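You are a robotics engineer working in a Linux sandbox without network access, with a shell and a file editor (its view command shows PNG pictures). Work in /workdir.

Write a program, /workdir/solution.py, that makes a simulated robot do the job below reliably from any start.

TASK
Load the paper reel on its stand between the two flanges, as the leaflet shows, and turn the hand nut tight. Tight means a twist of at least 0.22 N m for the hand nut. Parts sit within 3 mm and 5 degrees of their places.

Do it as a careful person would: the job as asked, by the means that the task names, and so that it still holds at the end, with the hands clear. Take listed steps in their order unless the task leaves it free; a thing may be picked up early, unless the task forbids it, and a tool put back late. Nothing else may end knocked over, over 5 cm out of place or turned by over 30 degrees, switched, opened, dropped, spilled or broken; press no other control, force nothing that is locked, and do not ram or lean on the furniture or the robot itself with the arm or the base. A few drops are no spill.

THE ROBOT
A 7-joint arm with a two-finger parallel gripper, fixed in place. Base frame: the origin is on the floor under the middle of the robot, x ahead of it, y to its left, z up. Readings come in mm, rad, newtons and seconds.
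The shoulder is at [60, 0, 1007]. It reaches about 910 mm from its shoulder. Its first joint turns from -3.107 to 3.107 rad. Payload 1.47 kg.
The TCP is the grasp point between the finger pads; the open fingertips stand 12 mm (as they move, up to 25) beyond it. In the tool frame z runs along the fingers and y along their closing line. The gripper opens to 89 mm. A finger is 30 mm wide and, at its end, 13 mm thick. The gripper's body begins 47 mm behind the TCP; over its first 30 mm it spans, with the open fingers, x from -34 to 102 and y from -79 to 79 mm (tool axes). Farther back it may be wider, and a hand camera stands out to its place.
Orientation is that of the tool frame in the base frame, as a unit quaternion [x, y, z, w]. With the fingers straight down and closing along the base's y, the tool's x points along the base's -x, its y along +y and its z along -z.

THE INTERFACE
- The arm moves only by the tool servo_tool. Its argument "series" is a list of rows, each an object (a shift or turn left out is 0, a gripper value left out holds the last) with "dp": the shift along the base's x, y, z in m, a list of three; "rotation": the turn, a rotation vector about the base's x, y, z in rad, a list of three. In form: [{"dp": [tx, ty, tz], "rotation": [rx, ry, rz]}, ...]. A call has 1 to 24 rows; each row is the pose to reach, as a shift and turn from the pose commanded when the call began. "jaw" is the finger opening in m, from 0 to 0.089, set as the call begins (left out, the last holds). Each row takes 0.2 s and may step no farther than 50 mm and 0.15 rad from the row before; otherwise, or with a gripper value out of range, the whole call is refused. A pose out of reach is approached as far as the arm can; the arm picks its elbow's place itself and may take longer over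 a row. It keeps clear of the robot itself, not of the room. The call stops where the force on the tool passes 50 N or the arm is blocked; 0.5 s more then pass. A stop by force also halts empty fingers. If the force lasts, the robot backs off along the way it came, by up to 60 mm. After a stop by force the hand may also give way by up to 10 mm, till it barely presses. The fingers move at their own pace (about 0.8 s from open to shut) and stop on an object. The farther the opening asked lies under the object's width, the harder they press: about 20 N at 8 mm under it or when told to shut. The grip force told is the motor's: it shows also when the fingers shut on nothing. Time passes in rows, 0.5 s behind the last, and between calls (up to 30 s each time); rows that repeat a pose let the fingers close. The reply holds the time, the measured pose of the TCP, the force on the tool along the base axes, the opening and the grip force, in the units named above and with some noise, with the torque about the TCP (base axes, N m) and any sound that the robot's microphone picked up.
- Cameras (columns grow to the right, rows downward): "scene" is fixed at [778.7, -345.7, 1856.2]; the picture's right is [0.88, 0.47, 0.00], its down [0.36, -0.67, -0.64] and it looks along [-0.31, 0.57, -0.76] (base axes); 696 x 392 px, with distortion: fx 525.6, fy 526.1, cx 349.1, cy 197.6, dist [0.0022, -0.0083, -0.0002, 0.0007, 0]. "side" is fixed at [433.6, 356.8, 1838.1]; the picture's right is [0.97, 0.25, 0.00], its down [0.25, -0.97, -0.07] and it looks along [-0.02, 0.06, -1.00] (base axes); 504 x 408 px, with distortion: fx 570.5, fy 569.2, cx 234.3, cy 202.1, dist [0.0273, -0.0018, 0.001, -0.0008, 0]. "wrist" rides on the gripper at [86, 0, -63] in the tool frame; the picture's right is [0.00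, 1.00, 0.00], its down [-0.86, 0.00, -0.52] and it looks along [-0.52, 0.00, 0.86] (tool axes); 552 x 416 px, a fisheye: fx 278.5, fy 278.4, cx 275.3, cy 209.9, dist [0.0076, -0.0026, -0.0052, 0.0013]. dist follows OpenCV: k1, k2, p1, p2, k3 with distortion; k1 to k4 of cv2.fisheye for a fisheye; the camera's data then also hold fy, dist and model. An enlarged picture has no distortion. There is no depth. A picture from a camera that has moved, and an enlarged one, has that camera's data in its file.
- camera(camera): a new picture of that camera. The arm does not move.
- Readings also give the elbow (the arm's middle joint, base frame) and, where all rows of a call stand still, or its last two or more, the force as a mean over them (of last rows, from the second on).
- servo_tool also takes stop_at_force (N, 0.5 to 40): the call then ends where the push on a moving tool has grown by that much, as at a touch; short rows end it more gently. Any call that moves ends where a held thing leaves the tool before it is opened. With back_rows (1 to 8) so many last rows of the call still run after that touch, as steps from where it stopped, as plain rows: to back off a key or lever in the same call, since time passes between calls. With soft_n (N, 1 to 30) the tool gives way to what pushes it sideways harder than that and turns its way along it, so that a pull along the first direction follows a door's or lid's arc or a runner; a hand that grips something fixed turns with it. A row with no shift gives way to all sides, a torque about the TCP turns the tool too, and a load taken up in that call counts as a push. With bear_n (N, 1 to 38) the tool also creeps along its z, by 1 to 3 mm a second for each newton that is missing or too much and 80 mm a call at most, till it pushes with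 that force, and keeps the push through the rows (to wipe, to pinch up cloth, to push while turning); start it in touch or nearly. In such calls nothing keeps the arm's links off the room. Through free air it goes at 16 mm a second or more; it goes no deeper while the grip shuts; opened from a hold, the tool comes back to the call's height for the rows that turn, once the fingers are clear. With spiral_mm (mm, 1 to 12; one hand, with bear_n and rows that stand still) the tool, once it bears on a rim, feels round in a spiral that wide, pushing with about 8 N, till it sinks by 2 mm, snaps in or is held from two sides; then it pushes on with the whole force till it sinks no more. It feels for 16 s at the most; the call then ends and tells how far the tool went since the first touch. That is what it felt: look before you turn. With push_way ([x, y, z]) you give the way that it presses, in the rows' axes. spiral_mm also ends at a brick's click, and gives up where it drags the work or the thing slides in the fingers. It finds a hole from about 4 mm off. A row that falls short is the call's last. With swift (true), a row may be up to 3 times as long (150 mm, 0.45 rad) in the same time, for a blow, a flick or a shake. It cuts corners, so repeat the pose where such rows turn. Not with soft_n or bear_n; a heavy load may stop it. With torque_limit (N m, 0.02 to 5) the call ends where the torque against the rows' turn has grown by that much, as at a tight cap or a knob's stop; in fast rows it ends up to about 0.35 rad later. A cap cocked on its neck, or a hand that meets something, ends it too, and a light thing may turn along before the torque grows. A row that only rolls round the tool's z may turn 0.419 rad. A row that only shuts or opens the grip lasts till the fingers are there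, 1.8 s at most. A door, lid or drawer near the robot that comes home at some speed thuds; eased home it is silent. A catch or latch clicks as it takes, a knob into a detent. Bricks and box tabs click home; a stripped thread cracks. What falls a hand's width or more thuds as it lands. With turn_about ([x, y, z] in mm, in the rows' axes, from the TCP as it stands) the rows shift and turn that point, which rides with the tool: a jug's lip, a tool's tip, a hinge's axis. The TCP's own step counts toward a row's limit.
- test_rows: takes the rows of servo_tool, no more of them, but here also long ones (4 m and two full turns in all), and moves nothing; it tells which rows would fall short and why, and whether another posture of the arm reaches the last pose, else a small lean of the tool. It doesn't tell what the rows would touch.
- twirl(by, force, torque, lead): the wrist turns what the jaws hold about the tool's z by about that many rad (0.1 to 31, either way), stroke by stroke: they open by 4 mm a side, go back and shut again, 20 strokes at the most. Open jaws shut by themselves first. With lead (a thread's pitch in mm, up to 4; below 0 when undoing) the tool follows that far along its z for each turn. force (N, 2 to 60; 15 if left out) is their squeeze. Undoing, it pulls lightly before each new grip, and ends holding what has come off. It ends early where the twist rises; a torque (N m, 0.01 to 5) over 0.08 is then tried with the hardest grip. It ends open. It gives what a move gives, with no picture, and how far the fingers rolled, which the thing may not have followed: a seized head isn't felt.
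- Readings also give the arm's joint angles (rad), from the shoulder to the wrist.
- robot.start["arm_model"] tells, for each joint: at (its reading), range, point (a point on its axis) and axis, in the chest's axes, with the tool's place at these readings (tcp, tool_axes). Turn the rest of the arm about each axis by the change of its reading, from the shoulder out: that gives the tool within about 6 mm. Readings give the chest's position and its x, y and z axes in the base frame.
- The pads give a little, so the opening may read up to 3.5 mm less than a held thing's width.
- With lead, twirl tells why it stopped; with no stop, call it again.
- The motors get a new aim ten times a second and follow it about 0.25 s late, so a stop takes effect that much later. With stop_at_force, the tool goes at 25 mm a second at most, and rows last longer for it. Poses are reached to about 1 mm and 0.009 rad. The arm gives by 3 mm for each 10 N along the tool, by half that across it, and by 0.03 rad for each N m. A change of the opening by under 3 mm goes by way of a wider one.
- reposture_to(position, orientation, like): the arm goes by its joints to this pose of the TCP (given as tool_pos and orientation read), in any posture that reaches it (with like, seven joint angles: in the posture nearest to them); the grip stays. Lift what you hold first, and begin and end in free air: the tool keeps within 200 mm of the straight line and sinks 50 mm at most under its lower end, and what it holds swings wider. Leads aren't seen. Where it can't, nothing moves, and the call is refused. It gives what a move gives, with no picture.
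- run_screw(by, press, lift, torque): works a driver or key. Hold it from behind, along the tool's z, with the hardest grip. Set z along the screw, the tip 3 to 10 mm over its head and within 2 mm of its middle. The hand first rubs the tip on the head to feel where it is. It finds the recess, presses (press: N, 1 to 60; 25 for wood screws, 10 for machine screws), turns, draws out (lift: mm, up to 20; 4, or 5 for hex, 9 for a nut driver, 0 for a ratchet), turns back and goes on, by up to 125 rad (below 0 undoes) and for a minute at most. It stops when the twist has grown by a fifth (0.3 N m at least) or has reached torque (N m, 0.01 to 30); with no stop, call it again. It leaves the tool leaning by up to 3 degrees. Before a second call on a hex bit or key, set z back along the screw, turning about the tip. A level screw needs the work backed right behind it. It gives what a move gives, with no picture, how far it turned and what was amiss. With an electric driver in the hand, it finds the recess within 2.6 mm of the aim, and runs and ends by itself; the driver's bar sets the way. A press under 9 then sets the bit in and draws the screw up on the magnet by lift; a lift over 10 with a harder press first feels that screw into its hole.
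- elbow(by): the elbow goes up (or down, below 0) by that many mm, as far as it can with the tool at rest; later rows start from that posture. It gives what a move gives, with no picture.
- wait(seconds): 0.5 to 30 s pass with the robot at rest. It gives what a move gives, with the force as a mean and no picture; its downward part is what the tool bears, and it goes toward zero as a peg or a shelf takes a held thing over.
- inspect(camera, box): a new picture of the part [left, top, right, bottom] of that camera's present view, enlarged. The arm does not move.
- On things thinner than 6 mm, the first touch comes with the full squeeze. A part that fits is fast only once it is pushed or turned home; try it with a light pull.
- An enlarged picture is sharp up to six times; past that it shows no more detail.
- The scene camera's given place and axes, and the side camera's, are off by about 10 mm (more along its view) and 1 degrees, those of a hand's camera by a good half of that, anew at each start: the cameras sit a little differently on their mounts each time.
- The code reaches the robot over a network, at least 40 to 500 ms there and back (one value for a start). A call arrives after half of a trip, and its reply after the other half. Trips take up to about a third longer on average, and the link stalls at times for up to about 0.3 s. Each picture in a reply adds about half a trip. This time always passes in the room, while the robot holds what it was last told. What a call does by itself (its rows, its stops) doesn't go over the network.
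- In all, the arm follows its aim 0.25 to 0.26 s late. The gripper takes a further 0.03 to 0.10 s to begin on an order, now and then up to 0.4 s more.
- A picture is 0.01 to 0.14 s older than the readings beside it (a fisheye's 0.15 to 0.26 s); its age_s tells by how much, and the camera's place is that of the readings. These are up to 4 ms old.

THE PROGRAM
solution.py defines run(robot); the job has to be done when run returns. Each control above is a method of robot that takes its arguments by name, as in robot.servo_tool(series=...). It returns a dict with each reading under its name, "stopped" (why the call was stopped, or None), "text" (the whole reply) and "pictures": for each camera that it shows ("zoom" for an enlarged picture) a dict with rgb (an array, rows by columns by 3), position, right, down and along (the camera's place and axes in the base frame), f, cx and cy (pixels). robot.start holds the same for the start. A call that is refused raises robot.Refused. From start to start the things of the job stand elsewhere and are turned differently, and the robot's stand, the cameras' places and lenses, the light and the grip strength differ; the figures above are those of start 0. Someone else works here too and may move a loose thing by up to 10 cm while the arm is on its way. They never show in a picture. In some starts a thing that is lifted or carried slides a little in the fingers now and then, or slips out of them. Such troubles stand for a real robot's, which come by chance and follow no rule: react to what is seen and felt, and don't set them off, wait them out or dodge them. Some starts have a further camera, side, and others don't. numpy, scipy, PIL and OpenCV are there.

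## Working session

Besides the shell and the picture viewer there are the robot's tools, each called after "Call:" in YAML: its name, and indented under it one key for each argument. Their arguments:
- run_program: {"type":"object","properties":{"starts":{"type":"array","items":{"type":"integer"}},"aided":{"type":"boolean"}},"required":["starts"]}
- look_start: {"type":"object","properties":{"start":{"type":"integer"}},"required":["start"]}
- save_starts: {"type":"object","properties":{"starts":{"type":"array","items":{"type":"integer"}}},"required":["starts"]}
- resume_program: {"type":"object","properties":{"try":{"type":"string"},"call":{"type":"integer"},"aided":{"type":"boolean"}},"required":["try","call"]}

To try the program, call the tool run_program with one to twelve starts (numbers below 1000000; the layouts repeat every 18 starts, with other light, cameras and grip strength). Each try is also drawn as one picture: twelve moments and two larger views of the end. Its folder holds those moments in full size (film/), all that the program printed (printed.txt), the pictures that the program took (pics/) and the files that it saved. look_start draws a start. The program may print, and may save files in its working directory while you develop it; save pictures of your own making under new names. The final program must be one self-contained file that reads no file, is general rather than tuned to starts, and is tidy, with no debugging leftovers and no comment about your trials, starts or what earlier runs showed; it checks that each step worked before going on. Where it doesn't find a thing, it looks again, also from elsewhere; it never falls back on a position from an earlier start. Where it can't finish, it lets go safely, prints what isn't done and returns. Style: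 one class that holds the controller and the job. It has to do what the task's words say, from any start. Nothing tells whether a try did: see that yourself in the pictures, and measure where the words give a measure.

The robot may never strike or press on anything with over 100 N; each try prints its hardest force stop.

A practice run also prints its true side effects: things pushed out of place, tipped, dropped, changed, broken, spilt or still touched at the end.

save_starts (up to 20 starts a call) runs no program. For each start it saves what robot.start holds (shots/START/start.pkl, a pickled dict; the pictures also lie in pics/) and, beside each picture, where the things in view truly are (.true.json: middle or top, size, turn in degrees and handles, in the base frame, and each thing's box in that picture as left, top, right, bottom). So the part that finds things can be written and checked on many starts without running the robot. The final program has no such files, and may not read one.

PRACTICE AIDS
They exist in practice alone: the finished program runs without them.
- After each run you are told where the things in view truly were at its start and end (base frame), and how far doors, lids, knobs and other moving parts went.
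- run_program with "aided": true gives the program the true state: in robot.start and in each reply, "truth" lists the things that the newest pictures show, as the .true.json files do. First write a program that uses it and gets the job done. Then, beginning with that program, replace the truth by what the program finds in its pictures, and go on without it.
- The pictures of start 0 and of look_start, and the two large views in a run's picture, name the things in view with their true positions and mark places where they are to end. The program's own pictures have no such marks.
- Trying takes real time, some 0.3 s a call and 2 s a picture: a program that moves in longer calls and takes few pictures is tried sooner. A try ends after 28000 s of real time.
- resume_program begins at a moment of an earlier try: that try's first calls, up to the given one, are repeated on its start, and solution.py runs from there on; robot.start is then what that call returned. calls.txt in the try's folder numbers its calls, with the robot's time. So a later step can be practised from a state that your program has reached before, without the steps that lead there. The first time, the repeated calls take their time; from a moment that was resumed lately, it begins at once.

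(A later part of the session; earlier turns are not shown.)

```bash
cd /workdir && sed -n 420,830p solution.py
```

```text
            found, edges = peaks.any(1), pixels + offsets[4:-4][peaks.argmax(1), None] * across

            def gaps(trial):
                return ((self.project(view, self.rings(thing, trial[:3], [*trial[3:], 1])) - edges) * across).sum(1)

            def misfit(trial):
                gap = gaps(trial) * found * 4 / window
                return np.r_[np.sign(gap) * np.sqrt(np.log1p(gap ** 2)), (trial - expected) * stiffness]

            pose = least_squares(misfit, pose, x_scale=[1, 1, 1, 0.02, 0.02], max_nfev=12).x
        return Record(top=pose[:3], axis=self.unit(np.r_[pose[3:], 1]), share=np.mean(found & (np.abs(gaps(pose)) < 1)))

    def measure(self, thing, guess, reach, rise=0.0, axis=None, share=0.55):
        """Fits the thing in a new enlarged picture; None if it is not there."""
        found = self.fit(self.zoom(guess, thing.radius + reach + 4), thing, guess, reach, rise, axis)
        return found if found.share >= share else None

    # ------------------------------------------------------------------ getting to know the bench

    def overhead(self, middle):
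        """Yields wrist pictures from above a place, then from other places round it."""
        for outward, left in ((0, 0), (-60, -140), (-60, 140), (110, -100), (110, 100)):
            self.aim(self.beside(np.r_[middle[:2], self.bench], outward, left), 440)
            yield self.look()

    def glances(self):
        """Yields the room camera's picture, then wrist pictures from all round the robot's front."""
        yield self.look("scene")
        ahead = self.heading(self.place)
        for swing in (0, 0.6, 1.2, 0.6, 0, -0.6, -1.2):
            bearing = np.array([np.cos(ahead + swing), np.sin(ahead + swing), 0])
            self.aim(np.r_[self.shoulder[:2], self.bench] + 520 * bearing, 500)
            yield self.look()

    def find_stand(self):
        """Finds the stand roughly: it is near the flanges, which show best from afar."""
        for view in self.glances():
            flanges = self.spot(view, self.lower, self.bench + 23)[:2]
            if not flanges:
                continue
            middle = np.mean(flanges, 0)
            for close in self.overhead(middle):
                for plate in self.spot(close, STAND, self.bench + PLATE):
                    if np.linalg.norm(plate - middle) < 350:
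                        return plate
        raise RuntimeError("the stand was not found")

    def find_rims(self, plate):
        for view in self.overhead(plate):
            rims = [self.measure(RIM, place, 22, 15) for place in self.spot(view, self.lower, self.bench + 23)]
            rims = [rim.top for rim in rims if rim]
            if len(rims) == 2:
                return rims
        raise RuntimeError("the two flanges were not found")

    def calibrate(self, plate):
        """Works out how the wrist camera sits from views of both flanges; returns the wide views."""
        rims, sights, views = self.find_rims(plate), [], []
        for which, twist, tilt, distance, left in (
                (0, 0.9, 0.15, 310, 0), (0, -0.9, 0.8, 300, 0), (0, 0, 0.4, 370, 110),
                (1, 0.9, 0.8, 300, 0), (1, -0.9, 0.15, 310, 0), (1, 0, 0.4, 370, -110)):
            self.aim(self.beside(rims[which], 0, left), distance, twist, tilt)
            views.append(self.look())
            view = self.zoom(rims[which], 108)
            rim = self.fit(view, RIM, rims[which], 22, 15)
            if rim.share < 0.6:
                raise RuntimeError("a flange is no longer where it was seen")
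            sights.append((which, view, (rim.top - view.place) @ view.axes))

        def misfit(trial):
            return np.ravel([self.mounted(view, trial[:6]).place + view.axes @ ray - trial[6:].reshape(2, 3)[which]
                             for which, view, ray in sights])

        best = least_squares(misfit, np.r_[self.mount, rims[0], rims[1]], loss="soft_l1", f_scale=0.3,
                             x_scale=np.repeat([1, 0.01, 1, 1], 3))
        low, high = sorted(best.x[6:].reshape(2, 3), key=lambda rim: rim[2])
        if np.abs(best.fun).max() > 1.5:
            raise RuntimeError("the views of the flanges do not agree")
        if abs(high[2] - low[2] - 6) > 2.5:
            raise RuntimeError("the flanges do not lie one cone up, one cone down")
        self.mount = best.x[:6]
        self.bench = (low[2] + high[2]) / 2 - 23
        return [self.mounted(view, self.mount) for view in views]

    def find_spindle(self, plate):
        """Measures the spindle's tip from straight above."""
        tip = np.r_[plate[:2], self.bench + SPINDLE]
        for reach in (24, 8, 8, 8):
            self.aim(tip, 150)
            found = self.measure(TIP, tip, reach, share=0.75)
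            if found and np.linalg.norm(found.top - tip) < 3:
                return found.top
            tip = found.top if found else tip
        raise RuntimeError("the spindle's tip was not found")

    def find_plate_axes(self, view, green):
        """The axes of the stand's square plate. Its two clips, which hide the bench, lie on the first."""
        offset, away = self.grid - self.spindle[:2], self.apart(self.grid, self.spindle)
        blue = self.likeness(self.chart(view, self.bench + PLATE), BLUE) * ((away > 64) & (away < 86))
        corner = np.angle((blue * np.exp(4j * np.arctan2(offset[..., 1], offset[..., 0]))).sum()) / 4
        sides = [Rotation.from_rotvec((corner + angle) * UP).as_matrix()[:2, :2] for angle in (np.pi / 4, -np.pi / 4)]
        return min(sides, key=lambda axes: green[(np.abs(np.abs(offset @ axes) - [72, 0]) < 8).all(-1)].mean())

    def map_bench(self, views):
        """Maps the free bench. Unknown things count as rising from their foot as the leaflet does."""
        green = np.any([self.likeness(self.chart(view, self.bench), GREEN) > 0.5 for view in views], 0)
        self.plate_axes = self.find_plate_axes(views[-1], green)
        away = self.apart(self.grid, self.spindle)
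        free = green | (away < 100)
        for part in self.parts:
            free |= self.apart(self.grid, part.top) < part.radius + 6 + 0.3 * part.height
        behind = np.any([self.on_map(green, self.shoulder[:2] + share * (self.grid - self.shoulder[:2]))
                         for share in np.arange(0.5, 1, 0.03)], 0)
        inside = CELL * cv2.distanceTransform((~free).astype(np.uint8), cv2.DIST_L2, 5)
        self.clutter = np.where(behind & (inside > 5), np.minimum(1.7 * inside, 275), 0)
        tall = behind & (((inside > 5) & (away > ZONE)) | (away > 530))
        self.clutter[CELL * cv2.distanceTransform((~tall).astype(np.uint8), cv2.DIST_L2, 5) < 25] = 600
        free |= cv2.morphologyEx(free.astype(np.uint8), cv2.MORPH_CLOSE, np.ones((3, 3))) > 0
        self.room = CELL * cv2.distanceTransform(free.astype(np.uint8), cv2.DIST_L2, 5)

    def survey(self):
        """Finds the parts that are not loaded yet; returns the views that it took."""
        missing, views = [part for part in self.parts if not part.loaded], []
        for view in self.overhead(self.spindle):
            views.append(view)
            missing = [part for part in missing if not self.find(view, part)]
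            if not missing:
                return views
        for part in missing:
            part.astray = part.top is not None
        raise RuntimeError("not found flat on the bench: " + ", ".join(part.name for part in missing))

    def find(self, view, part):
        """Looks for a part in a wide view. A place that is new is checked in an enlarged picture."""
        top = self.bench + part.height
        places = self.spot(view, part, top - part.edges[0][1])
        if part.top is not None and any(self.apart(place, part.top) < 9 for place in places):
            return True
        for place in places:
            guess = np.r_[place[:2], top]
            if self.apart(guess, self.spindle) < 40:
                continue
            found = self.measure(part, guess, 12, share=0.4 if part is self.nut else 0.55)
            if found and (part.radius < 80 or self.is_right_way_up(part, found.top)):
                part.top = found.top
                return True
        return False

    def is_right_way_up(self, flange, top):
        """The two flanges differ in how high their discs lie."""
        disc = top - flange.edges[0][1] * UP
        rim = self.measure(RIM, disc, 8, 9, share=0.5)
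        return rim is not None and abs(rim.top[2] - disc[2]) < 3

    def explore(self):
        """Turns the wrist to the middle of its range, then gets to know camera, stand and parts."""
        self.move(self.place, Rotation.from_rotvec(self.reading["joint angles"][6] * UP) * self.turn)
        self.jaw(89, rows=1)
        self.set_map(self.shoulder, 950)
        plate = self.find_stand()
        self.set_map(plate, 540)
        views = self.calibrate(plate)
        self.aim(plate, 330)
        plate = (self.spot(self.look(), STAND, self.bench + PLATE) or [plate])[0]
        self.spindle = self.find_spindle(plate)
        self.map_bench(views + self.survey()[::-1])

    # ------------------------------------------------------------------ finding a part that has fallen

    def evidence(self, tints, part, height):
        """Near 1 where a colour is the part's, near -1 where it is that of something under it, else 0."""
        under = (GREEN, BLUE, TAN) if part.radius < 80 and height > self.bench + 25 else (GREEN, BLUE)
        return self.likeness(tints, *part.colours, *part.shades) - self.likeness(tints, *under)

    def sweep(self, views, part):
        """The place, at any height, where the views agree on a patch of the part's colour and size."""
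        allowed = (self.room > 0) & (self.clutter < 600)
        for other in self.parts:
            is_alike = other.colours == part.colours
            if other is not part and (is_alike or not other.loaded):
                allowed &= self.apart(self.grid, other.top) > (75 if is_alike and not other.loaded else 28)
        over_stand = self.apart(self.grid, self.spindle) < 100
        finds = []
        for height in self.bench + np.arange(10, 180, 14):
            charts = [self.chart(view, height) for view in views]
            seen = np.sum([chart[..., 2] < 5 for chart in charts], 0, np.float32)
            layer = np.sum([self.evidence(chart, part, height) for chart in charts], 0) / np.maximum(seen, 3)
            around = self.band(np.maximum(layer, 0), part.radius + 6, part.radius + 15)
            score = self.band(layer, 0, 0.85 * part.radius) - 2 * around
            score *= allowed & (over_stand | (height < self.bench + 85))
            finds.append((score.max(), np.r_[self.grid[np.unravel_index(score.argmax(), score.shape)], height]))
        return max(finds, key=lambda find: find[0])[1]

    def cover(self, layers, middles, axes, radius, thickness):
        """For many poses of a cylinder, the area of a layer inside its outline, as a mean over views."""
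        angle, areas = np.linspace(0, 2 * np.pi, 49)[:, None, None], []
        for view, layer in layers:
            sight = view.place - middles
            facing = axes * np.sign((axes * sight).sum(1, keepdims=True))
            side = self.unit(np.cross(facing, sight))
            spokes = np.cos(angle) * side + np.sin(angle) * np.cross(side, facing)
            pixels = self.project(view, middles + radius * spokes - thickness / 2 * np.tanh(8 * np.sin(angle)) * facing)
            strips = self.sample(np.cumsum(layer, 1), (pixels[1:] + pixels[:-1]) / 2) * np.diff(pixels[..., 1], axis=0)
            areas.append(strips.sum(0) * (sight ** 2).sum(1).mean() / view.focal[0] ** 2)
        return np.mean(areas, 0)

    def match(self, sights, part, guess):
        """The middle and axis, near a guess, with which the part's outline best covers its colour.

        Flat poses are the likeliest. Only the nut's brass boss tells one end from the other.
        """
        body = [(view, self.evidence(tints, part, guess[2])) for view, tints in sights]
        brass = [(view, self.likeness(tints, BRASS)) for view, tints in sights]
        dice = np.random.default_rng(0)
        middles, axes = np.tile(guess, (50, 1)), dice.normal(size=(50, 3))
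        for spread in 0.75 ** np.arange(14):
            middles = np.repeat(middles, 24, 0) + spread * dice.normal(size=(1200, 3)) * [6, 6, 10]
            axes = self.unit(np.repeat(axes, 24, 0) + 0.5 * spread * dice.normal(size=(1200, 3)))
            axes[::6] *= -1
            axes[1::24] = UP
            score = self.cover(body, middles, axes, *part.body) / part.radius ** 2 + 0.05 * axes[:, 2]
            if part is self.nut:
                score += self.cover(brass, middles - 12 * axes, axes, 12, 8) / 250 + 0.25 * (axes[:, 2] == 1)
            best = np.argsort(-score)[:50]
            middles, axes = middles[best], axes[best]
        if score.max() < 0.7:
            raise RuntimeError(f"the {part.name} was not found")
        return middles[0], axes[0]

    def locate(self, part):
        """The middle of a part's coloured body and its axis, however and wherever it lies."""
        guess, sights = self.sweep(list(self.overhead(self.spindle)), part), []
        for whole in self.overhead(self.drawn_in(guess, self.spindle, 170)):
            self.chart(whole, self.bench)
            view = self.zoom(guess, 1.3 * part.radius + 22)
            sights.append((view, self.tints(view) - whole.bench))
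        middle, axis = self.match(sights, part, guess)
        if part is self.lower or part is self.upper:
            vars(part).update(self.flange_side([view for view, _ in sights], middle, axis))
        return middle, axis

    def flange_side(self, views, middle, axis):
        """Which way up a flange lies: the shape whose edges fit the views better."""
        def share(shape):
            top = middle + (shape["edges"][0][1] + 2) * axis
            return np.mean([self.fit(view, Record(**shape), top, 5, 4, axis).share for view in views])

        return max(CONE_UP, CONE_DOWN, key=share)

    # ------------------------------------------------------------------ planning a grip

    @staticmethod
    def fingertip(opening):
        """How far the fingertips stand beyond the TCP."""
        return np.sqrt(55 ** 2 - (opening / 2 - 9) ** 2) - 30

    def hand(self, opening):
        """Points on the hand's surface, in the tool frame."""
        half, tip = opening / 2, self.fingertip(opening)
        boxes = (((-15, 15), (half - 3, half + 14), (tip - 45, tip + 2)),   # finger
                 ((-15, 15), (half - 8, half + 32), (-47, tip - 45)),       # its links
                 ((-15, 15), (0, 79), (-77, -47)),                          # knuckle
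                 ((-24, 24), (0, 47), (-60, -47)),                          # palm
                 ((-36, 36), (0, 59), (-140, -60)),                         # body
                 ((-59, -35), (0, 25), (-120, -81)),                        # cable box
                 ((72, 107), (0, 25), (-120, -67)),                         # camera
                 ((34, 72), (0, 12), (-135, -105)),                         # its bracket
                 ((-52, 52), (0, 59), (-290, -140)))                        # wrist
        points = []
        for box in boxes:
            steps = [np.linspace(low, high, int(np.clip((high - low) / 6, 3, 9))) for low, high in box]
            lattice = np.stack(np.meshgrid(*steps), -1).reshape(-1, 3)
            points.append(lattice[(lattice[..., None] == np.array(box)).any((1, 2))])
        points = np.vstack(points)
        return np.vstack([points, points * [1, -1, 1]])

    def wrist(self, place, turn):
        """Where the wrist joint is, about, with the tool in a pose."""
        axis = turn.apply(UP)
        back = np.r_[(self.shoulder - place)[:2], 0]
        back -= axis * (back @ axis)
        return place - 247 * axis + 76 * back / np.linalg.norm(back)

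    def forearm(self, wrist):
        """The forearm's direction with the elbow up. The arm swings widely if the tool lines up with it."""
        reach = wrist - self.shoulder
        span = np.linalg.norm(reach)
        dip = np.arccos((351 ** 2 + span ** 2 - 298 ** 2) / (2 * 351 * span)) - 0.22 - np.arcsin(reach[2] / span)
        return Rotation.from_euler("ZY", [self.heading(wrist), dip]).apply([1, 0, 0])

    def is_on_spindle(self, top):
        return self.apart(top, self.spindle) < 6

    def cylinders(self, moved, top, loaded):
        """What the hand must miss with a part at a place, as rows of x, y, radius and top.

        The first 'loaded' parts count as on the spindle. A part's tilts keep the hand off its own axis.
        """
        rows = [(*self.spindle[:2], 8, self.spindle[2])]
        rows += [(*(self.spindle[:2] + side * self.plate_axes[:, 0]), 16, self.bench + 16) for side in (-72, 72)]
        for part in self.parts:
            if part is not moved:
                middle, foot = (self.spindle, part.seat) if part.order < loaded else (part.top, 0)
                rows += [(*middle[:2], radius, self.bench + foot + height) for radius, height in part.solids]
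        rows = np.array(rows)
        return rows[(rows[:, 2] > 30) | (rows[:, :2] != self.spindle[:2]).any(1) | (not self.is_on_spindle(top))]

    def clearance(self, points, cylinders):
        """How far some points keep from the cylinders, the stand's plate and the clutter."""
        over = points[:, 2] - self.bench
        aside = np.linalg.norm(points[:, None, :2] - cylinders[:, :2], axis=-1) - cylinders[:, 2]
        plate = np.abs((points[:, :2] - self.spindle[:2]) @ self.plate_axes).max(1) - 61
        clutter = self.on_map(self.clutter, points)
        return min(np.maximum(aside, points[:, 2:] - cylinders[:, 3]).min(),
                   np.maximum(plate, over - PLATE + 4).min(),
                   np.where(clutter > 0, (over - clutter) / 2, 99).min())

    def pose_cost(self, place, turn, hand, cylinders):
        """Grows as a pose comes near things or the limits of the arm; infinite if it cannot be taken."""
        wrist = self.wrist(place, turn)
        high = wrist + self.above(place, self.spindle[2] + 70) - place
        spans = np.linalg.norm(np.array([wrist, high]) - self.shoulder, axis=1)
        if spans.max() > 636 or spans.min() < 170:
            return np.inf
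        joint = wrist + 70 * self.rings(Record(edges=((1, 0.3), (0.6, 0.85), (0.2, 1))), np.zeros(3))[::3]
        points = np.vstack([place + turn.apply(hand), joint])
        clearance = self.clearance(points, cylinders)
        if clearance < 3:
            return np.inf
        bend = min(np.arccos(self.forearm(point) @ turn.apply(UP)) for point in (wrist, high))
        tall = points[(points[:, 2] > self.bench + 200) & (self.on_map(self.room, points) > 0), :2]
        out = self.apart(tall, self.spindle).max(initial=0)
        return (max(0, 14 - clearance) / 6 + max(0, spans.max() - 610) / 30 + max(0, 260 - spans.min()) / 60
                + 4 * max(0, 0.55 - bend) + max(0, out - NEAR - 120) / 50)

    def grip_place(self, part, top, grip):
        """The TCP's place for a grip. A tilted hand holds with the lowest corner of its pads."""
        closing, corner = grip.turn.apply([0, 1, 0]), -15 if grip.tilt >= 0 else 15
        point = top + (grip.level - part.height) * part.axis + grip.side * closing
        point += corner * (1 - abs(grip.tilt) / 0.8 + grip.inset) * np.cross(part.axis, closing)
        return point - grip.turn.apply([corner, 0, self.fingertip(part.width)])

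    def best_grip(self, part, top, grips, loaded):
        """The best of some ways to hold a part whose top is at a place; None if none is possible."""
        hand, cylinders = self.hand(part.width + 14), self.cylinders(part, top, loaded)
        best, least = None, np.inf
        for grip in sorted(grips, key=lambda grip: grip.cost):
            if grip.cost >= least:
                break
            grip.turn = self.tipped(part.axis) * self.attitude(top, grip.twist, grip.tilt)
            cost = grip.cost + self.pose_cost(self.grip_place(part, top, grip), grip.turn, hand, cylinders)
            if cost < least:
                best, least = grip, cost
        return best

    def plan_grip(self, part, top, tilts, loaded, shunned=()):
        grips = [Record(tilt=tilt, twist=twist, side=side, level=part.level, inset=0,
                        cost=0.4 * rank + 0.3 * twist ** 2)
                 for rank, tilt in enumerate(tilts) for twist in np.arange(-1.8, 1.9, 0.2)
                 for side in {part.side, -part.side}
                 if all(abs(twist - other) > 0.3 for other in shunned)]
        return self.best_grip(part, top, grips, loaded)

    def plan_release(self, top, twists):
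        """The best pose in which the held part stands with its top at a place; None if there is none."""
        part, upright = self.held.part, self.upright()
        hand, cylinders = self.hand(part.width + 12), self.cylinders(part, top, self.count_loaded())
        present, poses = self.twist(self.place, upright), []
        for twist in twists:
            swing = twist + self.heading(top) - self.heading(self.place) - present
            turn = Rotation.from_rotvec(swing * UP) * upright
            place = top - turn.apply(self.held.offset)
            cost = 0.3 * twist ** 2 + 0.3 * abs(twist - present) + self.pose_cost(place, turn, hand, cylinders)
            poses.append((cost, place, turn))
        cost, place, turn = min(poses, key=lambda pose: pose[0])
        return (place, turn) if np.isfinite(cost) else None

    def count_loaded(self):
        return sum(part.loaded for part in self.parts)

    def free_places(self, part):
        """Places on the open bench where a part is clear of the stand, the nearest first."""
        places = self.grid[::9, ::9].reshape(-1, 2)
        good = self.on_map(self.room, places) > 70
        good &= self.apart(places, self.spindle) > 82 + max(part.radius + 15, 70)
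        for other in self.parts:
            if other is not part and not other.loaded:
                good &= self.apart(places, other.top) > part.radius + other.radius + 30 + 30 * other.astray
        places = places[good]
        far = np.maximum(self.apart(places, self.shoulder) - 480, 0) * part.astray
        far += np.maximum(self.apart(places, self.spindle) - NEAR, 0)
        order = np.argsort(self.apart(places, part.top) + 2 * far)
        return [np.r_[place, self.bench + part.height] for place in places[order[:120]]]

    def is_handy(self, part, top):
        """Whether a part at a place is out of the flange's way and can be gripped when its turn comes."""
        if part is self.reel and self.apart(top, self.spindle) < 82 + part.radius + 6:
            return False
        return self.plan_grip(part, top, part.tilts, part.order) is not None

    def can_shift(self, part):
        return self.plan_grip(part, part.top, part.tilts + TILTS, self.count_loaded()) is not None

    # ------------------------------------------------------------------ handling the parts

    def held_top(self):
        return self.place + self.turn.apply(self.held.offset)

    def upright(self):
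        """The hand's attitude that stands the held part upright."""
        axis = self.turn.apply(self.held.axis)
```

```bash
cd /workdir && sed -n 830,1224p solution.py
```

```text
        axis = self.turn.apply(self.held.axis)
        return self.turn if np.hypot(*axis[:2]) < 0.01 else self.tipped(axis).inv() * self.turn

    def hold(self, part, top, axis, sound):
        """Notes how a part sits in the hand. A sound hold can be checked by the camera."""
        back = self.turn.inv()
        self.held = Record(part=part, offset=back.apply(top - self.place), axis=back.apply(axis), sound=sound)

    def pick(self, part, tilts):
        """Takes up a part that lies about flat. A twist of the hand that has failed is not tried again."""
        for _ in range(4):
            grip = self.plan_grip(part, part.top, tilts, self.count_loaded(), part.shunned)
            if grip is None:
                part.shunned, part.astray = (), True
                break
            lift = max(part.height - part.level + 35, 75 - part.level)
            self.jaw(part.width + 14, rows=1)
            self.travel(self.grip_place(part, part.top, grip) + lift * UP, grip.turn)
            before = part.top
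            self.confirm(part)
            if np.linalg.norm(part.top - before) > 4:
                continue
            if self.take(part, grip):
                part.shunned = ()
                self.draw_clear(part)
                return
            part.shunned += (grip.twist,)
            self.move(self.place + lift * UP)
            self.confirm(part)
        raise RuntimeError(f"the {part.name} could not be gripped")

    def refresh(self, part, reach):
        """Measures a part anew; if it has fallen, also its height and axis. Tells whether it was seen."""
        found = self.measure(part, part.top, reach, *((9, part.axis) if part.astray else ()), share=0.35)
        if found:
            part.top, part.axis = found.top, found.axis
        return found is not None

    def confirm(self, part):
        """Checks that a part is still there. Missed twice, it counts as fallen."""
        is_there = self.refresh(part, 14)
        part.astray |= part.missed and not is_there
        part.missed = not is_there
        if not is_there:
            raise RuntimeError(f"the {part.name} is no longer where it was seen")

    def take(self, part, grip):
        """Lowers the fingers round a part and shuts them; tells whether they hold it."""
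        near = (part.height - part.level + 5) * part.axis
        if self.feel(self.grip_place(part, part.top, grip) + near, 5):
            return False
        self.refresh(part, 5)
        grip.turn = self.tipped(part.axis) * self.attitude(part.top, grip.twist, grip.tilt)
        place = self.grip_place(part, part.top, grip)
        self.settle(place + near, grip.turn)
        if part.cone_up:
            if not self.grip_cone(part, grip):
                return False
        else:
            if self.feel(place, 5, pace=4) and self.place[2] > place[2] + 3:
                return False
            self.jaw(0, rows=6)
        width = self.opening
        if abs(width - part.width) < 5.5:
            self.hold(part, part.top, part.axis, sound=True)
            self.move(self.place + 6 * UP, pace=2)
            if self.opening > width - (0.7 if part.cone_up else 4):
                part.axis = UP
                return True
            self.held = None
            self.feel(self.place - 6 * UP, 4, pace=2)
        self.jaw(part.width + 14)
        return False

    def grip_cone(self, flange, grip):
        """A cone holds only at its very foot, and best where it feels narrowest."""
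        def grip_at(angle):
            trial = Record(**{**vars(grip), "turn": Rotation.from_rotvec(angle * axis) * grip.turn})
            place = self.grip_place(flange, flange.top, trial)
            self.jaw(57, 3 * axis, rows=2)
            self.settle(place + 5 * axis, trial.turn)
            if not self.feel(place - 5 * axis, 2.5, pace=1.5) or self.place[2] > place[2] + 4:
                return np.inf
            self.jaw(0, rows=5)
            return self.opening

        axis, angles = flange.axis, (-0.17, -0.06, 0.06, 0.17)
        if self.feel(self.grip_place(flange, flange.top, grip) + 6 * axis, 4):
            return False
        widths = [grip_at(angle) for angle in angles]
        best = int(np.argmin(widths))
        return np.isfinite(widths[best] if best == len(angles) - 1 else grip_at(angles[best]))

    def draw_clear(self, part):
        """Draws a part that lies under the loaded flange out sideways, then lifts it a little."""
        outward = np.r_[(self.held_top() - self.spindle)[:2], 0]
        short = 82 + part.radius + 6 - np.linalg.norm(outward)
        if self.lower.loaded and short > 0 and self.held_top()[2] - part.height < self.bench + 35:
            if self.feel(self.place + short * outward / np.linalg.norm(outward), 6):
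                raise RuntimeError(f"the {part.name} cannot be drawn clear of the stand")
        self.move(self.place + 25 * UP, pace=7)

    def check_hold(self):
        """Measures how the part sits in the fingers."""
        part, axis = self.held.part, self.turn.apply(self.held.axis)
        found = self.measure(part, self.held_top(), 10, 9, axis if part.radius > 50 else None, share=0.35)
        if not found or np.linalg.norm(found.axis - axis) > 0.15:
            self.held.sound, part.astray = False, True
            raise RuntimeError(f"the {part.name} does not sit in the fingers as it should")
        self.hold(part, found.top, found.axis if part.radius > 50 else axis, sound=True)

    def let_go(self):
        """Opens the fingers and lifts them away. In the reel's core, the inner one stays in place."""
        part, closing = self.held.part, self.turn.apply([0, 1, 0])
        part.top, self.held = self.held_top(), None
        if part is self.reel:
            self.jaw(self.opening + 7, 2.5 * np.sign((self.place - part.top) @ closing) * closing, rows=5)
        else:
            self.jaw(self.opening + (16 if part is self.nut else 12), rows=5)
        self.rise()

    def set_down(self, handy=True):
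        """Puts the held part on the open bench, if so wanted at a place that is handy for later."""
        part = self.held.part
        for top in self.free_places(part):
            pose = self.plan_release(top, np.arange(-1.5, 1.6, 0.5))
            if pose and (not handy or self.is_handy(part, top)):
                self.travel(pose[0] + 70 * UP, pose[1])
                self.feel(pose[0] - 8 * UP, 3.5, pace=4)
                self.let_go()
                part.top = top
                return
        raise RuntimeError(f"there is no free place for the {part.name}")

    def shift_one(self, parts, hemmed):
        """Shifts the first of some parts that lies close to a hemmed-in one; tells whether there was any."""
        for part in parts:
            gap = self.apart(part.top, hemmed.top) - part.radius - hemmed.radius
            if gap < 30 and self.can_shift(part):
                self.pick(part, part.tilts + TILTS)
                self.set_down()
                return True
        return False

    def make_room(self):
        """Shifts parts that would be out of reach or in the way when their turn comes, or what hems them in."""
        waiting = self.parts[self.count_loaded():]
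        for part in waiting:
            if not self.is_handy(part, part.top):
                self.shift_one([part, *waiting], part)

    def turn_up(self, part, middle, axis):
        """Grips a small part across its rim, however it lies, and turns it as far upright as the hand can."""
        radius, thickness = part.body
        top = middle + (part.height - radius * np.hypot(*axis[:2]) - thickness / 2 * abs(axis[2])) * UP
        grips = []
        for twist, tilt, level, inset in product(np.arange(-1.8, 1.9, 0.1), LEANS, (3, 7), (0, 0.6)):
            closing = self.attitude(top, twist).apply([0, 1, 0])
            lean = np.arctan2(np.cross(axis, UP) @ closing, axis[2])
            goal = np.clip(tilt + lean, min(LEANS), max(LEANS))
            rest = max(abs(tilt + lean - goal) - (0.15 if part is self.nut else 0.6), 0)
            cost = 12 * abs(axis @ closing) + 4 * rest + 0.3 * (twist ** 2 + tilt ** 2 + goal ** 2) + level / 8 + inset
            grips.append(Record(twist=twist, tilt=tilt, level=level, side=0, inset=inset, goal=goal, cost=cost))
        grip = self.best_grip(part, top, grips, self.count_loaded())
        if grip is None:
            if self.shift_one([other for other in self.parts if not (other.loaded or other.astray)], part):
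                return
            raise RuntimeError(f"the hand cannot get at the {part.name}")
        place = self.grip_place(part, top, grip)
        self.jaw(part.width + 16, rows=1)
        self.travel(place + 70 * UP, grip.turn)
        if self.feel(place, 4) and self.place[2] > place[2] + 8:
            raise RuntimeError(f"the fingers do not get round the {part.name}")
        self.jaw(0, rows=6)
        if abs(self.opening - part.width) > 6:
            raise RuntimeError(f"the fingers have missed the {part.name}")
        up = (grip.turn * self.attitude(top, grip.twist, grip.goal).inv()).apply(UP)
        self.hold(part, middle + (part.height - 8) * up, up, sound=False)
        self.move(self.place + 6 * UP, pace=2)
        self.draw_clear(part)

    def turn_over(self, flange):
        """Stands a flange on its rim, leaning toward the hand, and backs away so that it sinks over."""
        self.pick(flange, (0.73,))
        hand, plans = self.hand(flange.width + 20), []
        cylinders = self.cylinders(flange, flange.top, self.count_loaded())
        for top, twist in product(self.free_places(flange)[:25], (-1.8, -1.5, -1.2, 1.2, 1.5, 1.8)):
            turn = self.attitude(top, twist, -1.1)
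            axis = turn.apply(self.held.axis)
            middle = np.r_[top[:2], self.bench + flange.radius * np.hypot(*axis[:2])]
            place = middle + flange.edges[0][1] * axis - turn.apply(self.held.offset)
            way = (place, place + 110 * self.unit(axis * [1, 1, 0]) + 70 * UP)
            cost = sum(self.pose_cost(point, turn, hand, cylinders) for point in way)
            plans.append((cost + max(0, 130 - self.on_map(self.room, top)) / 30, *way, turn))
        cost, place, away, turn = min(plans, key=lambda plan: plan[0], default=[np.inf] * 4)
        if not np.isfinite(cost):
            raise RuntimeError(f"there is no room to turn the {flange.name} over")
        self.travel(place + 210 * UP, self.attitude(place, 0, 0.5))
        self.held.sound = False
        self.reposture(turn)
        self.move(place + 25 * UP, pace=15)
        self.feel(place - 12 * UP, 3, pace=4)
        self.held = None
        self.jaw(flange.width + 20, rows=6)
        self.move(away, pace=8)
        self.move(away + 150 * UP)
        self.reposture(self.attitude(self.place))
        self.jaw(89)

    def lies_flat(self, part, middle, axis):
        """Whether a part lies on the bench the right way up, as its edges show from above."""
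        top = np.r_[middle[:2], self.bench + part.height]
        if axis[2] < 0.7 or abs(part.top[2] - top[2]) > (4 if part.radius > 50 else 8):
            return False
        self.aim(self.drawn_in(top, self.spindle, NEAR), 400)
        found = self.measure(part, top, 8, share=0.4 if part is self.nut else 0.55)
        part.top = found.top if found else part.top
        return found is not None

    def rescue(self, part):
        """Gets a part that has fallen back flat on the bench, unless it has fallen where it belongs."""
        is_next = part.order == self.count_loaded()
        if is_next and self.is_seated(part):
            part.top, part.axis = self.seat(part), UP
            return
        for _ in range(6):
            middle, axis = self.locate(part)
            part.top, part.axis = middle + (part.edges[0][1] + part.body[1] / 2) * axis, UP
            is_threaded = is_next and part is self.nut and axis[2] > 0.99 and self.is_on_spindle(part.top)
            is_upside_down = part.cone_up != (part is self.lower)
            is_flat = not (is_threaded or is_upside_down) and self.lies_flat(part, middle, axis)
            if is_threaded or (is_flat and (part.radius > 50 or self.can_shift(part))):
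                return
            if part.radius < 50 and not self.is_on_spindle(middle):
                self.turn_up(part, middle, axis)
            elif axis[2] < 0.6:
                raise RuntimeError(f"the {part.name} stands on its edge")
            elif is_upside_down:
                part.axis = axis
                self.turn_over(part)
            else:
                part.axis = axis
                self.pick(part, part.tilts if self.is_on_spindle(middle) else part.tilts + TILTS)
            if self.held:
                self.set_down()
        raise RuntimeError(f"the {part.name} does not come to lie flat")

    def seat(self, part):
        """Where the part's top is when it is loaded."""
        return np.r_[self.spindle[:2], self.bench + part.seat + part.height]

    def thread(self, part):
        """Lowers the held part over the spindle as far as it and the hand can go."""
        seat = self.seat(part)
        pose = self.plan_release(seat + (14 if part is self.bush else 0) * UP, np.arange(-1.6, 1.7, 0.2))
        if pose is None:
            raise RuntimeError(f"the hand has no room to put the {part.name} on")
        over = self.spindle + (part.height + 12) * UP
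        self.travel(over + 8 * UP - pose[1].apply(self.held.offset), pose[1])
        for _ in range(3):
            self.check_hold()
            turn = self.upright()
            self.settle(over + self.aside(part) - turn.apply(self.held.offset), turn, pace=10)
            corner = self.turn.apply([-15, 0, self.fingertip(self.opening)])[2]
            height = max(self.place[2] + seat[2] + part.gap - 3 - self.held_top()[2], self.spindle[2] - 126 - corner)
            width = self.opening
            self.lower_to(height)
            has_slid_off = part.cone_up and self.opening < width - 2.5
            if has_slid_off or self.place[2] - height < (18 if part is self.reel else 6.5):
                return
            self.move(np.r_[self.place[:2], self.place[2] + over[2] - self.held_top()[2]], pace=10)
        raise RuntimeError(f"the {part.name} does not go down the spindle")

    def aside(self, part):
        """The reel goes on a little off centre, which leaves room for the finger in its core."""
        closing = self.turn.apply([0, 1, 0]) * [1, 1, 0]
        return 5 * np.sign((self.place - self.held_top()) @ closing) * closing * (part is self.reel)

    def is_seated(self, part):
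        """Looks from the side, where a wrong height shows."""
        seat = self.seat(part)
        turn, sights = self.attitude(seat, 0, 0.35), []
        for left in (90, -90):
            camera = np.r_[self.beside(seat, 0, left)[:2], max(self.spindle[2] + 160, seat[2] + 200)]
            self.travel(camera - turn.apply(CAMERA), turn)
            found = self.measure(part, seat, 6, 6, share=0.35)
            if not found:
                return False
            sights.append((found.top, found.top - camera))
        top = least_squares(lambda point: np.ravel([np.cross(point - seen, ray) for seen, ray in sights]), seat).x
        return self.apart(top, seat) < 3 and abs(top[2] - seat[2]) < 3

    def tighten(self):
        """Grips the nut on the spindle from straight above and runs it down until it is tight."""
        turn = self.attitude(self.spindle)
        place = np.r_[self.spindle[:2], self.nut.top[2] - 16 + self.fingertip(self.nut.width)]
        self.jaw(62, rows=1)
        self.travel(place + 35 * UP, turn)
        self.settle(place + 22 * UP, turn)
        if self.feel(place, 4):
            raise RuntimeError("the fingers do not get round the hand nut")
        self.settle(place)
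        for _ in range(8):
            self.reading = self.robot.twirl(by=31, force=15, torque=0.22, lead=1.75)
            self.check_centred()
            torque = self.pull_tight() if self.reading["stopped"] else 0
            if torque >= SNUG:
                print(f"The hand nut holds a twist of {torque:.2f} N m.")
                self.rise()
                return
        raise RuntimeError("the hand nut does not get tight")

    def check_centred(self):
        if not self.is_on_spindle(self.place) or self.place[2] < self.seat(self.nut)[2] - 2:
            raise RuntimeError("the hand has drifted off the hand nut")

    def pull_tight(self):
        """Turns the nut in small steps until it is tight or the pads ride up on its lobes; gives the twist."""
        lobes = np.clip(round((self.reading["joint angles"][6] + 0.6) / (np.pi / 3)), -2, 2)
        self.jaw(60, rows=2)
        self.move(self.place, Rotation.from_rotvec(lobes * np.pi / 3 * UP) * self.turn)
        self.jaw(0, rows=6)
        twists, narrowest = [0] * 4, self.opening
        while 30 < self.opening < narrowest + 2.5 and len(twists) < 55 and np.mean(twists[-4:]) < TIGHT:
            self.servo([dict(rotation=[0, 0, -0.03])])
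            twists.append(self.reading["ft_torque"][2])
            narrowest = min(narrowest, self.opening)
            self.check_centred()
        self.jaw(60)
        return np.mean(twists[-4:])

    # ------------------------------------------------------------------ the job

    def load(self, part):
        for other in self.parts:
            if other.astray:
                self.rescue(other)
                other.astray = False
        if not self.is_on_spindle(part.top):
            self.survey()
            self.make_room()
            self.pick(part, part.tilts)
            self.thread(part)
            self.let_go()
        part.astray = True
        if part is self.nut:
            self.tighten()
        if not self.is_seated(part):
            raise RuntimeError(f"the {part.name} is not on its seat")
        part.astray, part.loaded = False, True

    def recover(self):
        """Puts down what the hand holds and takes the hand to the free air over the spindle."""
        if self.held:
            self.set_down(handy=False)
        elif self.place[2] < self.bench + SPINDLE + 45:
            self.jaw(self.opening + 10)
            self.rise()
        else:
            self.jaw(89)
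        self.untwist()
        if self.spindle is not None:
            self.travel(self.drawn_in(self.place, self.spindle, 200), self.attitude(self.spindle, 0, 0.35))

    def attempt(self, step, *arguments):
        """Does a step, trying again after a mishap; tells whether it got done."""
        mishaps = (RuntimeError, ValueError, self.robot.Refused)
        for _ in range(8):
            try:
                if not self.held:
                    step(*arguments)
                    return True
            except mishaps as mishap:
                print(f"Mishap: {mishap}.")
            try:
                self.recover()
            except mishaps as mishap:
                print(f"Mishap while clearing the hand: {mishap}.")
        with suppress(*mishaps):
            if self.held:
                self.lower_to(self.bench, 4)
                self.let_go()
        return False

    def run(self):
        if self.attempt(self.explore):
            for part in self.parts:
                if not self.attempt(self.load, part):
                    break
        undone = [part.name for part in self.parts if not part.loaded]
        print("Not done: " + ", ".join(undone) + "." if undone else "The reel is loaded and the hand nut is tight.")


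def run(robot):
    ReelLoader(robot).run()
```

Call:
run_program:
  starts: [424,425,426,427,428,429,430,431,432,433,434,435]
  aided: false

```text
start 424: the program ran to its end; ended at 523 s after 242 calls; force stops 0; side effects: none; picture: runs/041_start424/film.png
truly, at the start (base frame, mm): bronze bush middle [454.0, 520.0, 747.0], turned 69.0 degrees; hardboard flange middle [91.0, 611.0, 761.0], turned 104.0 degrees; paper reel middle [241.0, 757.0, 770.0], turned -43.0 degrees; hardboard flange middle [350.0, 354.0, 761.0], turned -74.0 degrees; brake collar middle [387.0, 569.0, 748.0], turned -154.0 degrees; hand nut middle [583.0, 315.0, 752.0], turned 159.0 degrees
truly, at the end (base frame, mm): bronze bush middle [279.0, 492.0, 759.0], turned 85.0 degrees; hardboard flange middle [280.0, 492.0, 787.0], turned 75.0 degrees; paper reel middle [279.0, 492.0, 816.0], turned -44.0 degrees; hardboard flange middle [279.0, 492.0, 845.0], turned -70.0 degrees; brake collar middle [279.0, 492.0, 874.0], turned 155.0 degrees; hand nut middle [279.0, 492.0, 894.0], turned 169.0 degrees; leaflet middle [514.0, 770.0, 873.0], turned -49.0 degrees
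The hand nut holds a twist of 0.44 N m.
The reel is loaded and the hand nut is tight.

start 425: the program ran to its end; ended at 572 s after 292 calls; force stops 0; side effects: none; picture: runs/041_start425/film.png
truly, at the start (base frame, mm): bronze bush middle [358.0, 456.0, 747.0], turned -105.0 degrees; hardboard flange middle [74.0, 554.0, 761.0], turned 147.0 degrees; paper reel middle [258.0, 628.0, 770.0], turned 49.0 degrees; hardboard flange middle [422.0, 237.0, 761.0], turned -59.0 degrees; brake collar middle [485.0, 379.0, 748.0], turned 124.0 degrees; hand nut middle [587.0, 382.0, 752.0], turned -96.0 degrees
truly, at the end (base frame, mm): bronze bush middle [279.0, 421.0, 759.0], turned -87.0 degrees; hardboard flange middle [280.0, 421.0, 787.0], turned 129.0 degrees; paper reel middle [280.0, 420.0, 816.0], turned 36.0 degrees; hardboard flange middle [279.0, 420.0, 845.0], turned -17.0 degrees; brake collar middle [280.0, 421.0, 874.0], turned 147.0 degrees; hand nut middle [279.0, 421.0, 894.0], turned -94.0 degrees; leaflet middle [520.0, 676.0, 873.0], turned -48.0 degrees
Mishap: the brake collar is no longer where it was seen.
The hand nut holds a twist of 0.39 N m.
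The reel is loaded and the hand nut is tight.

start 426: the program ran to its end; ended at 538 s after 268 calls; force stops 0; side effects: none; picture: runs/041_start426/film.png
truly, at the start (base frame, mm): bronze bush middle [701.0, -77.0, 747.0], turned 175.0 degrees; hardboard flange middle [467.0, 188.0, 761.0], turned 9.0 degrees; paper reel middle [653.0, 173.0, 770.0], turned 99.0 degrees; hardboard flange middle [501.0, -176.0, 761.0], turned -112.0 degrees; brake collar middle [630.0, -17.0, 748.0], turned 62.0 degrees; hand nut middle [719.0, -304.0, 752.0], turned -58.0 degrees
truly, at the end (base frame, mm): bronze bush middle [545.0, 0.0, 759.0], turned 177.0 degrees; hardboard flange middle [545.0, 0.0, 787.0], turned -18.0 degrees; paper reel middle [545.0, -1.0, 816.0], turned 84.0 degrees; hardboard flange middle [545.0, -1.0, 845.0], turned -79.0 degrees; brake collar middle [545.0, 0.0, 874.0], turned 66.0 degrees; hand nut middle [545.0, 0.0, 894.0], turned -75.0 degrees
The hand nut holds a twist of 0.44 N m.
The reel is loaded and the hand nut is tight.

start 427: the program ran to its end; ended at 549 s after 253 calls; force stops 0; side effects: none; picture: runs/041_start427/film.png
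truly, at the start (base frame, mm): bronze bush middle [655.0, 337.0, 747.0], turned -137.0 degrees; hardboard flange middle [178.0, 582.0, 761.0], turned 138.0 degrees; paper reel middle [326.0, 718.0, 770.0], turned 21.0 degrees; hardboard flange middle [377.0, 428.0, 761.0], turned -28.0 degrees; brake collar middle [438.0, 579.0, 748.0], turned 155.0 degrees; hand nut middle [598.0, 443.0, 752.0], turned 113.0 degrees
truly, at the end (base frame, mm): bronze bush middle [314.0, 527.0, 759.0], turned -39.0 degrees; hardboard flange middle [315.0, 527.0, 787.0], turned 134.0 degrees; paper reel middle [314.0, 527.0, 816.0], turned 5.0 degrees; hardboard flange middle [315.0, 527.0, 845.0], turned -46.0 degrees; brake collar middle [315.0, 527.0, 874.0], turned 117.0 degrees; hand nut middle [314.0, 527.0, 894.0], turned 109.0 degrees; leaflet middle [560.0, 788.0, 873.0], turned -46.0 degrees
The hand nut holds a twist of 0.42 N m.
The reel is loaded and the hand nut is tight.

start 428: the program ran to its end; ended at 636 s after 321 calls; force stops 0; side effects: none; picture: runs/041_start428/film.png
truly, at the start (base frame, mm): bronze bush middle [314.0, 304.0, 747.0], turned 29.0 degrees; hardboard flange middle [268.0, 469.0, 761.0], turned 138.0 degrees; paper reel middle [382.0, 600.0, 770.0], turned 39.0 degrees; hardboard flange middle [481.0, 242.0, 761.0], turned -56.0 degrees; brake collar middle [605.0, 358.0, 748.0], turned 104.0 degrees; hand nut middle [623.0, 458.0, 752.0], turned 138.0 degrees
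truly, at the end (base frame, mm): bronze bush middle [421.0, 421.0, 759.0], turned 8.0 degrees; hardboard flange middle [421.0, 421.0, 787.0], turned 116.0 degrees; paper reel middle [421.0, 421.0, 816.0], turned 25.0 degrees; hardboard flange middle [421.0, 420.0, 845.0], turned -35.0 degrees; brake collar middle [420.0, 421.0, 874.0], turned 121.0 degrees; hand nut middle [421.0, 421.0, 894.0], turned 107.0 degrees
Mishap: the upper flange slipped out of the fingers.
Mishap: the hand nut is no longer where it was seen.
The hand nut holds a twist of 0.39 N m.
The reel is loaded and the hand nut is tight.

start 429: the program ran to its end; ended at 706 s after 384 calls; force stops 0; side effects: none; picture: runs/041_start429/film.png
truly, at the start (base frame, mm): bronze bush middle [635.0, 424.0, 747.0], turned 36.0 degrees; hardboard flange middle [168.0, 430.0, 761.0], turned 48.0 degrees; paper reel middle [242.0, 660.0, 770.0], turned 106.0 degrees; hardboard flange middle [391.0, 308.0, 761.0], turned -44.0 degrees; brake collar middle [594.0, 287.0, 748.0], turned -1.0 degrees; hand nut middle [519.0, 361.0, 752.0], turned 115.0 degrees; new element middle [573.0, -28.0, 756.0], turned -45.0 degrees
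truly, at the end (base frame, mm): bronze bush middle [279.0, 421.0, 759.0], turned 54.0 degrees; hardboard flange middle [279.0, 421.0, 787.0], turned 23.0 degrees; paper reel middle [280.0, 420.0, 816.0], turned 84.0 degrees; hardboard flange middle [280.0, 421.0, 845.0], turned -37.0 degrees; brake collar middle [279.0, 421.0, 874.0], turned 24.0 degrees; hand nut middle [279.0, 421.0, 894.0], turned 107.0 degrees; leaflet middle [491.0, 700.0, 873.0], turned -44.0 degrees
Mishap: the lower flange is no longer where it was seen.
Mishap: the reel slipped out of the fingers.
Mishap: the reel does not go down the spindle.
The hand nut holds a twist of 0.41 N m.
The reel is loaded and the hand nut is tight.

start 430: the program ran to its end; ended at 610 s after 304 calls; force stops 0; side effects: none; picture: runs/041_start430/film.png
truly, at the start (base frame, mm): bronze bush middle [627.0, 197.0, 747.0], turned -136.0 degrees; hardboard flange middle [256.0, 435.0, 761.0], turned -8.0 degrees; paper reel middle [475.0, 553.0, 770.0], turned -4.0 degrees; hardboard flange middle [471.0, 262.0, 761.0], turned -43.0 degrees; brake collar middle [587.0, 442.0, 748.0], turned 121.0 degrees; hand nut middle [579.0, 340.0, 752.0], turned 175.0 degrees
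truly, at the end (base frame, mm): bronze bush middle [421.0, 421.0, 759.0], turned -100.0 degrees; hardboard flange middle [421.0, 421.0, 787.0], turned -36.0 degrees; paper reel middle [421.0, 421.0, 816.0], turned -18.0 degrees; hardboard flange middle [421.0, 420.0, 845.0], turned -24.0 degrees; brake collar middle [421.0, 421.0, 874.0], turned 130.0 degrees; hand nut middle [421.0, 421.0, 894.0], turned 164.0 degrees
Mishap: the reel slipped out of the fingers.
The hand nut holds a twist of 0.44 N m.
The reel is loaded and the hand nut is tight.

start 431: the program ran to its end; ended at 566 s after 288 calls; force stops 0; side effects: none; picture: runs/041_start431/film.png
truly, at the start (base frame, mm): bronze bush middle [295.0, 329.0, 747.0], turned 84.0 degrees; hardboard flange middle [160.0, 506.0, 761.0], turned 125.0 degrees; paper reel middle [249.0, 682.0, 770.0], turned 56.0 degrees; hardboard flange middle [480.0, 287.0, 761.0], turned -30.0 degrees; brake collar middle [345.0, 573.0, 748.0], turned 151.0 degrees; hand nut middle [570.0, 425.0, 752.0], turned -33.0 degrees
truly, at the end (base frame, mm): bronze bush middle [315.0, 456.0, 759.0], turned 90.0 degrees; hardboard flange middle [314.0, 456.0, 787.0], turned 109.0 degrees; paper reel middle [314.0, 456.0, 816.0], turned 40.0 degrees; hardboard flange middle [315.0, 456.0, 845.0], turned -12.0 degrees; brake collar middle [315.0, 456.0, 874.0], turned 135.0 degrees; hand nut middle [315.0, 456.0, 894.0], turned -35.0 degrees; leaflet middle [638.0, 643.0, 873.0], turned -45.0 degrees
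Mishap: the lower flange slipped out of the fingers.
Mishap: the reel is no longer where it was seen.
The hand nut holds a twist of 0.39 N m.
The reel is loaded and the hand nut is tight.

start 432: the program ran to its end; ended at 653 s after 273 calls; force stops 0; side effects: none; picture: runs/041_start432/film.png
truly, at the start (base frame, mm): bronze bush middle [243.0, 387.0, 747.0], turned -139.0 degrees; hardboard flange middle [195.0, 532.0, 761.0], turned -41.0 degrees; paper reel middle [387.0, 609.0, 770.0], turned 121.0 degrees; hardboard flange middle [533.0, 251.0, 761.0], turned -55.0 degrees; brake collar middle [544.0, 526.0, 748.0], turned 60.0 degrees; hand nut middle [644.0, 397.0, 752.0], turned 133.0 degrees
truly, at the end (base frame, mm): bronze bush middle [421.0, 421.0, 759.0], turned -167.0 degrees; hardboard flange middle [421.0, 420.0, 787.0], turned -64.0 degrees; paper reel middle [421.0, 420.0, 816.0], turned 110.0 degrees; hardboard flange middle [421.0, 420.0, 845.0], turned -26.0 degrees; brake collar middle [421.0, 421.0, 874.0], turned 64.0 degrees; hand nut middle [421.0, 421.0, 894.0], turned 127.0 degrees; leaflet middle [698.0, 636.0, 873.0], turned -42.0 degrees
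The hand nut holds a twist of 0.41 N m.
The reel is loaded and the hand nut is tight.

start 433: the program ran to its end; ended at 601 s after 307 calls; force stops 0; side effects: none; picture: runs/041_start433/film.png
truly, at the start (base frame, mm): bronze bush middle [643.0, 368.0, 747.0], turned 53.0 degrees; hardboard flange middle [224.0, 514.0, 761.0], turned -42.0 degrees; paper reel middle [436.0, 579.0, 770.0], turned 47.0 degrees; hardboard flange middle [563.0, 237.0, 761.0], turned -60.0 degrees; brake collar middle [532.0, 476.0, 748.0], turned 36.0 degrees; hand nut middle [721.0, 395.0, 752.0], turned -55.0 degrees
truly, at the end (base frame, mm): bronze bush middle [421.0, 421.0, 759.0], turned 90.0 degrees; hardboard flange middle [421.0, 421.0, 787.0], turned -63.0 degrees; paper reel middle [422.0, 420.0, 816.0], turned 39.0 degrees; hardboard flange middle [421.0, 421.0, 845.0], turned -46.0 degrees; brake collar middle [420.0, 421.0, 874.0], turned 45.0 degrees; hand nut middle [421.0, 421.0, 894.0], turned -60.0 degrees
Mishap: the bush is no longer where it was seen.
The hand nut holds a twist of 0.49 N m.
The reel is loaded and the hand nut is tight.

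start 434: the program ran to its end; ended at 764 s after 558 calls; force stops 0; side effects: none; picture: runs/041_start434/film.png
truly, at the start (base frame, mm): bronze bush middle [398.0, 439.0, 747.0], turned 24.0 degrees; hardboard flange middle [122.0, 491.0, 761.0], turned -84.0 degrees; paper reel middle [289.0, 644.0, 770.0], turned -45.0 degrees; hardboard flange middle [358.0, 268.0, 761.0], turned -33.0 degrees; brake collar middle [359.0, 520.0, 748.0], turned 16.0 degrees; hand nut middle [533.0, 419.0, 752.0], turned 33.0 degrees
truly, at the end (base frame, mm): bronze bush middle [279.0, 421.0, 759.0], turned 58.0 degrees; hardboard flange middle [279.0, 421.0, 787.0], turned -110.0 degrees; paper reel middle [280.0, 420.0, 816.0], turned -56.0 degrees; hardboard flange middle [279.0, 421.0, 845.0], turned -7.0 degrees; brake collar middle [280.0, 421.0, 874.0], turned 20.0 degrees; hand nut middle [361.0, 132.0, 752.0], turned -147.0 degrees; new element middle [573.0, -28.0, 756.0], turned -45.0 degrees; burnt element middle [647.0, 11.0, 742.0], turned -43.0 degrees
Mishap: the brake collar is no longer where it was seen.
Mishap: the hand nut slipped out of the fingers.
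Mishap: not found flat on the bench: hand nut.
Mishap: the hand nut is no longer where it was seen.
Mishap: the hand nut is no longer where it was seen.
Mishap: the hand nut is no longer where it was seen.
Mishap: the hand nut is no longer where it was seen.
Mishap: the hand nut is no longer where it was seen.
Mishap: the hand nut is no longer where it was seen.
Not done: hand nut.

start 435: the program ran to its end; ended at 540 s after 249 calls; force stops 0; side effects: none; picture: runs/041_start435/film.png
truly, at the start (base frame, mm): bronze bush middle [724.0, 281.0, 747.0], turned -81.0 degrees; hardboard flange middle [192.0, 439.0, 761.0], turned -44.0 degrees; paper reel middle [330.0, 643.0, 770.0], turned -26.0 degrees; hardboard flange middle [489.0, 193.0, 761.0], turned -80.0 degrees; brake collar middle [497.0, 489.0, 748.0], turned 48.0 degrees; hand nut middle [657.0, 392.0, 752.0], turned -35.0 degrees
truly, at the end (base frame, mm): bronze bush middle [385.0, 385.0, 759.0], turned -59.0 degrees; hardboard flange middle [386.0, 386.0, 787.0], turned -67.0 degrees; paper reel middle [386.0, 385.0, 816.0], turned -45.0 degrees; hardboard flange middle [386.0, 385.0, 845.0], turned -44.0 degrees; brake collar middle [386.0, 386.0, 874.0], turned 50.0 degrees; hand nut middle [385.0, 386.0, 894.0], turned -43.0 degrees
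The hand nut holds a twist of 0.45 N m.
The reel is loaded and the hand nut is tight.
```

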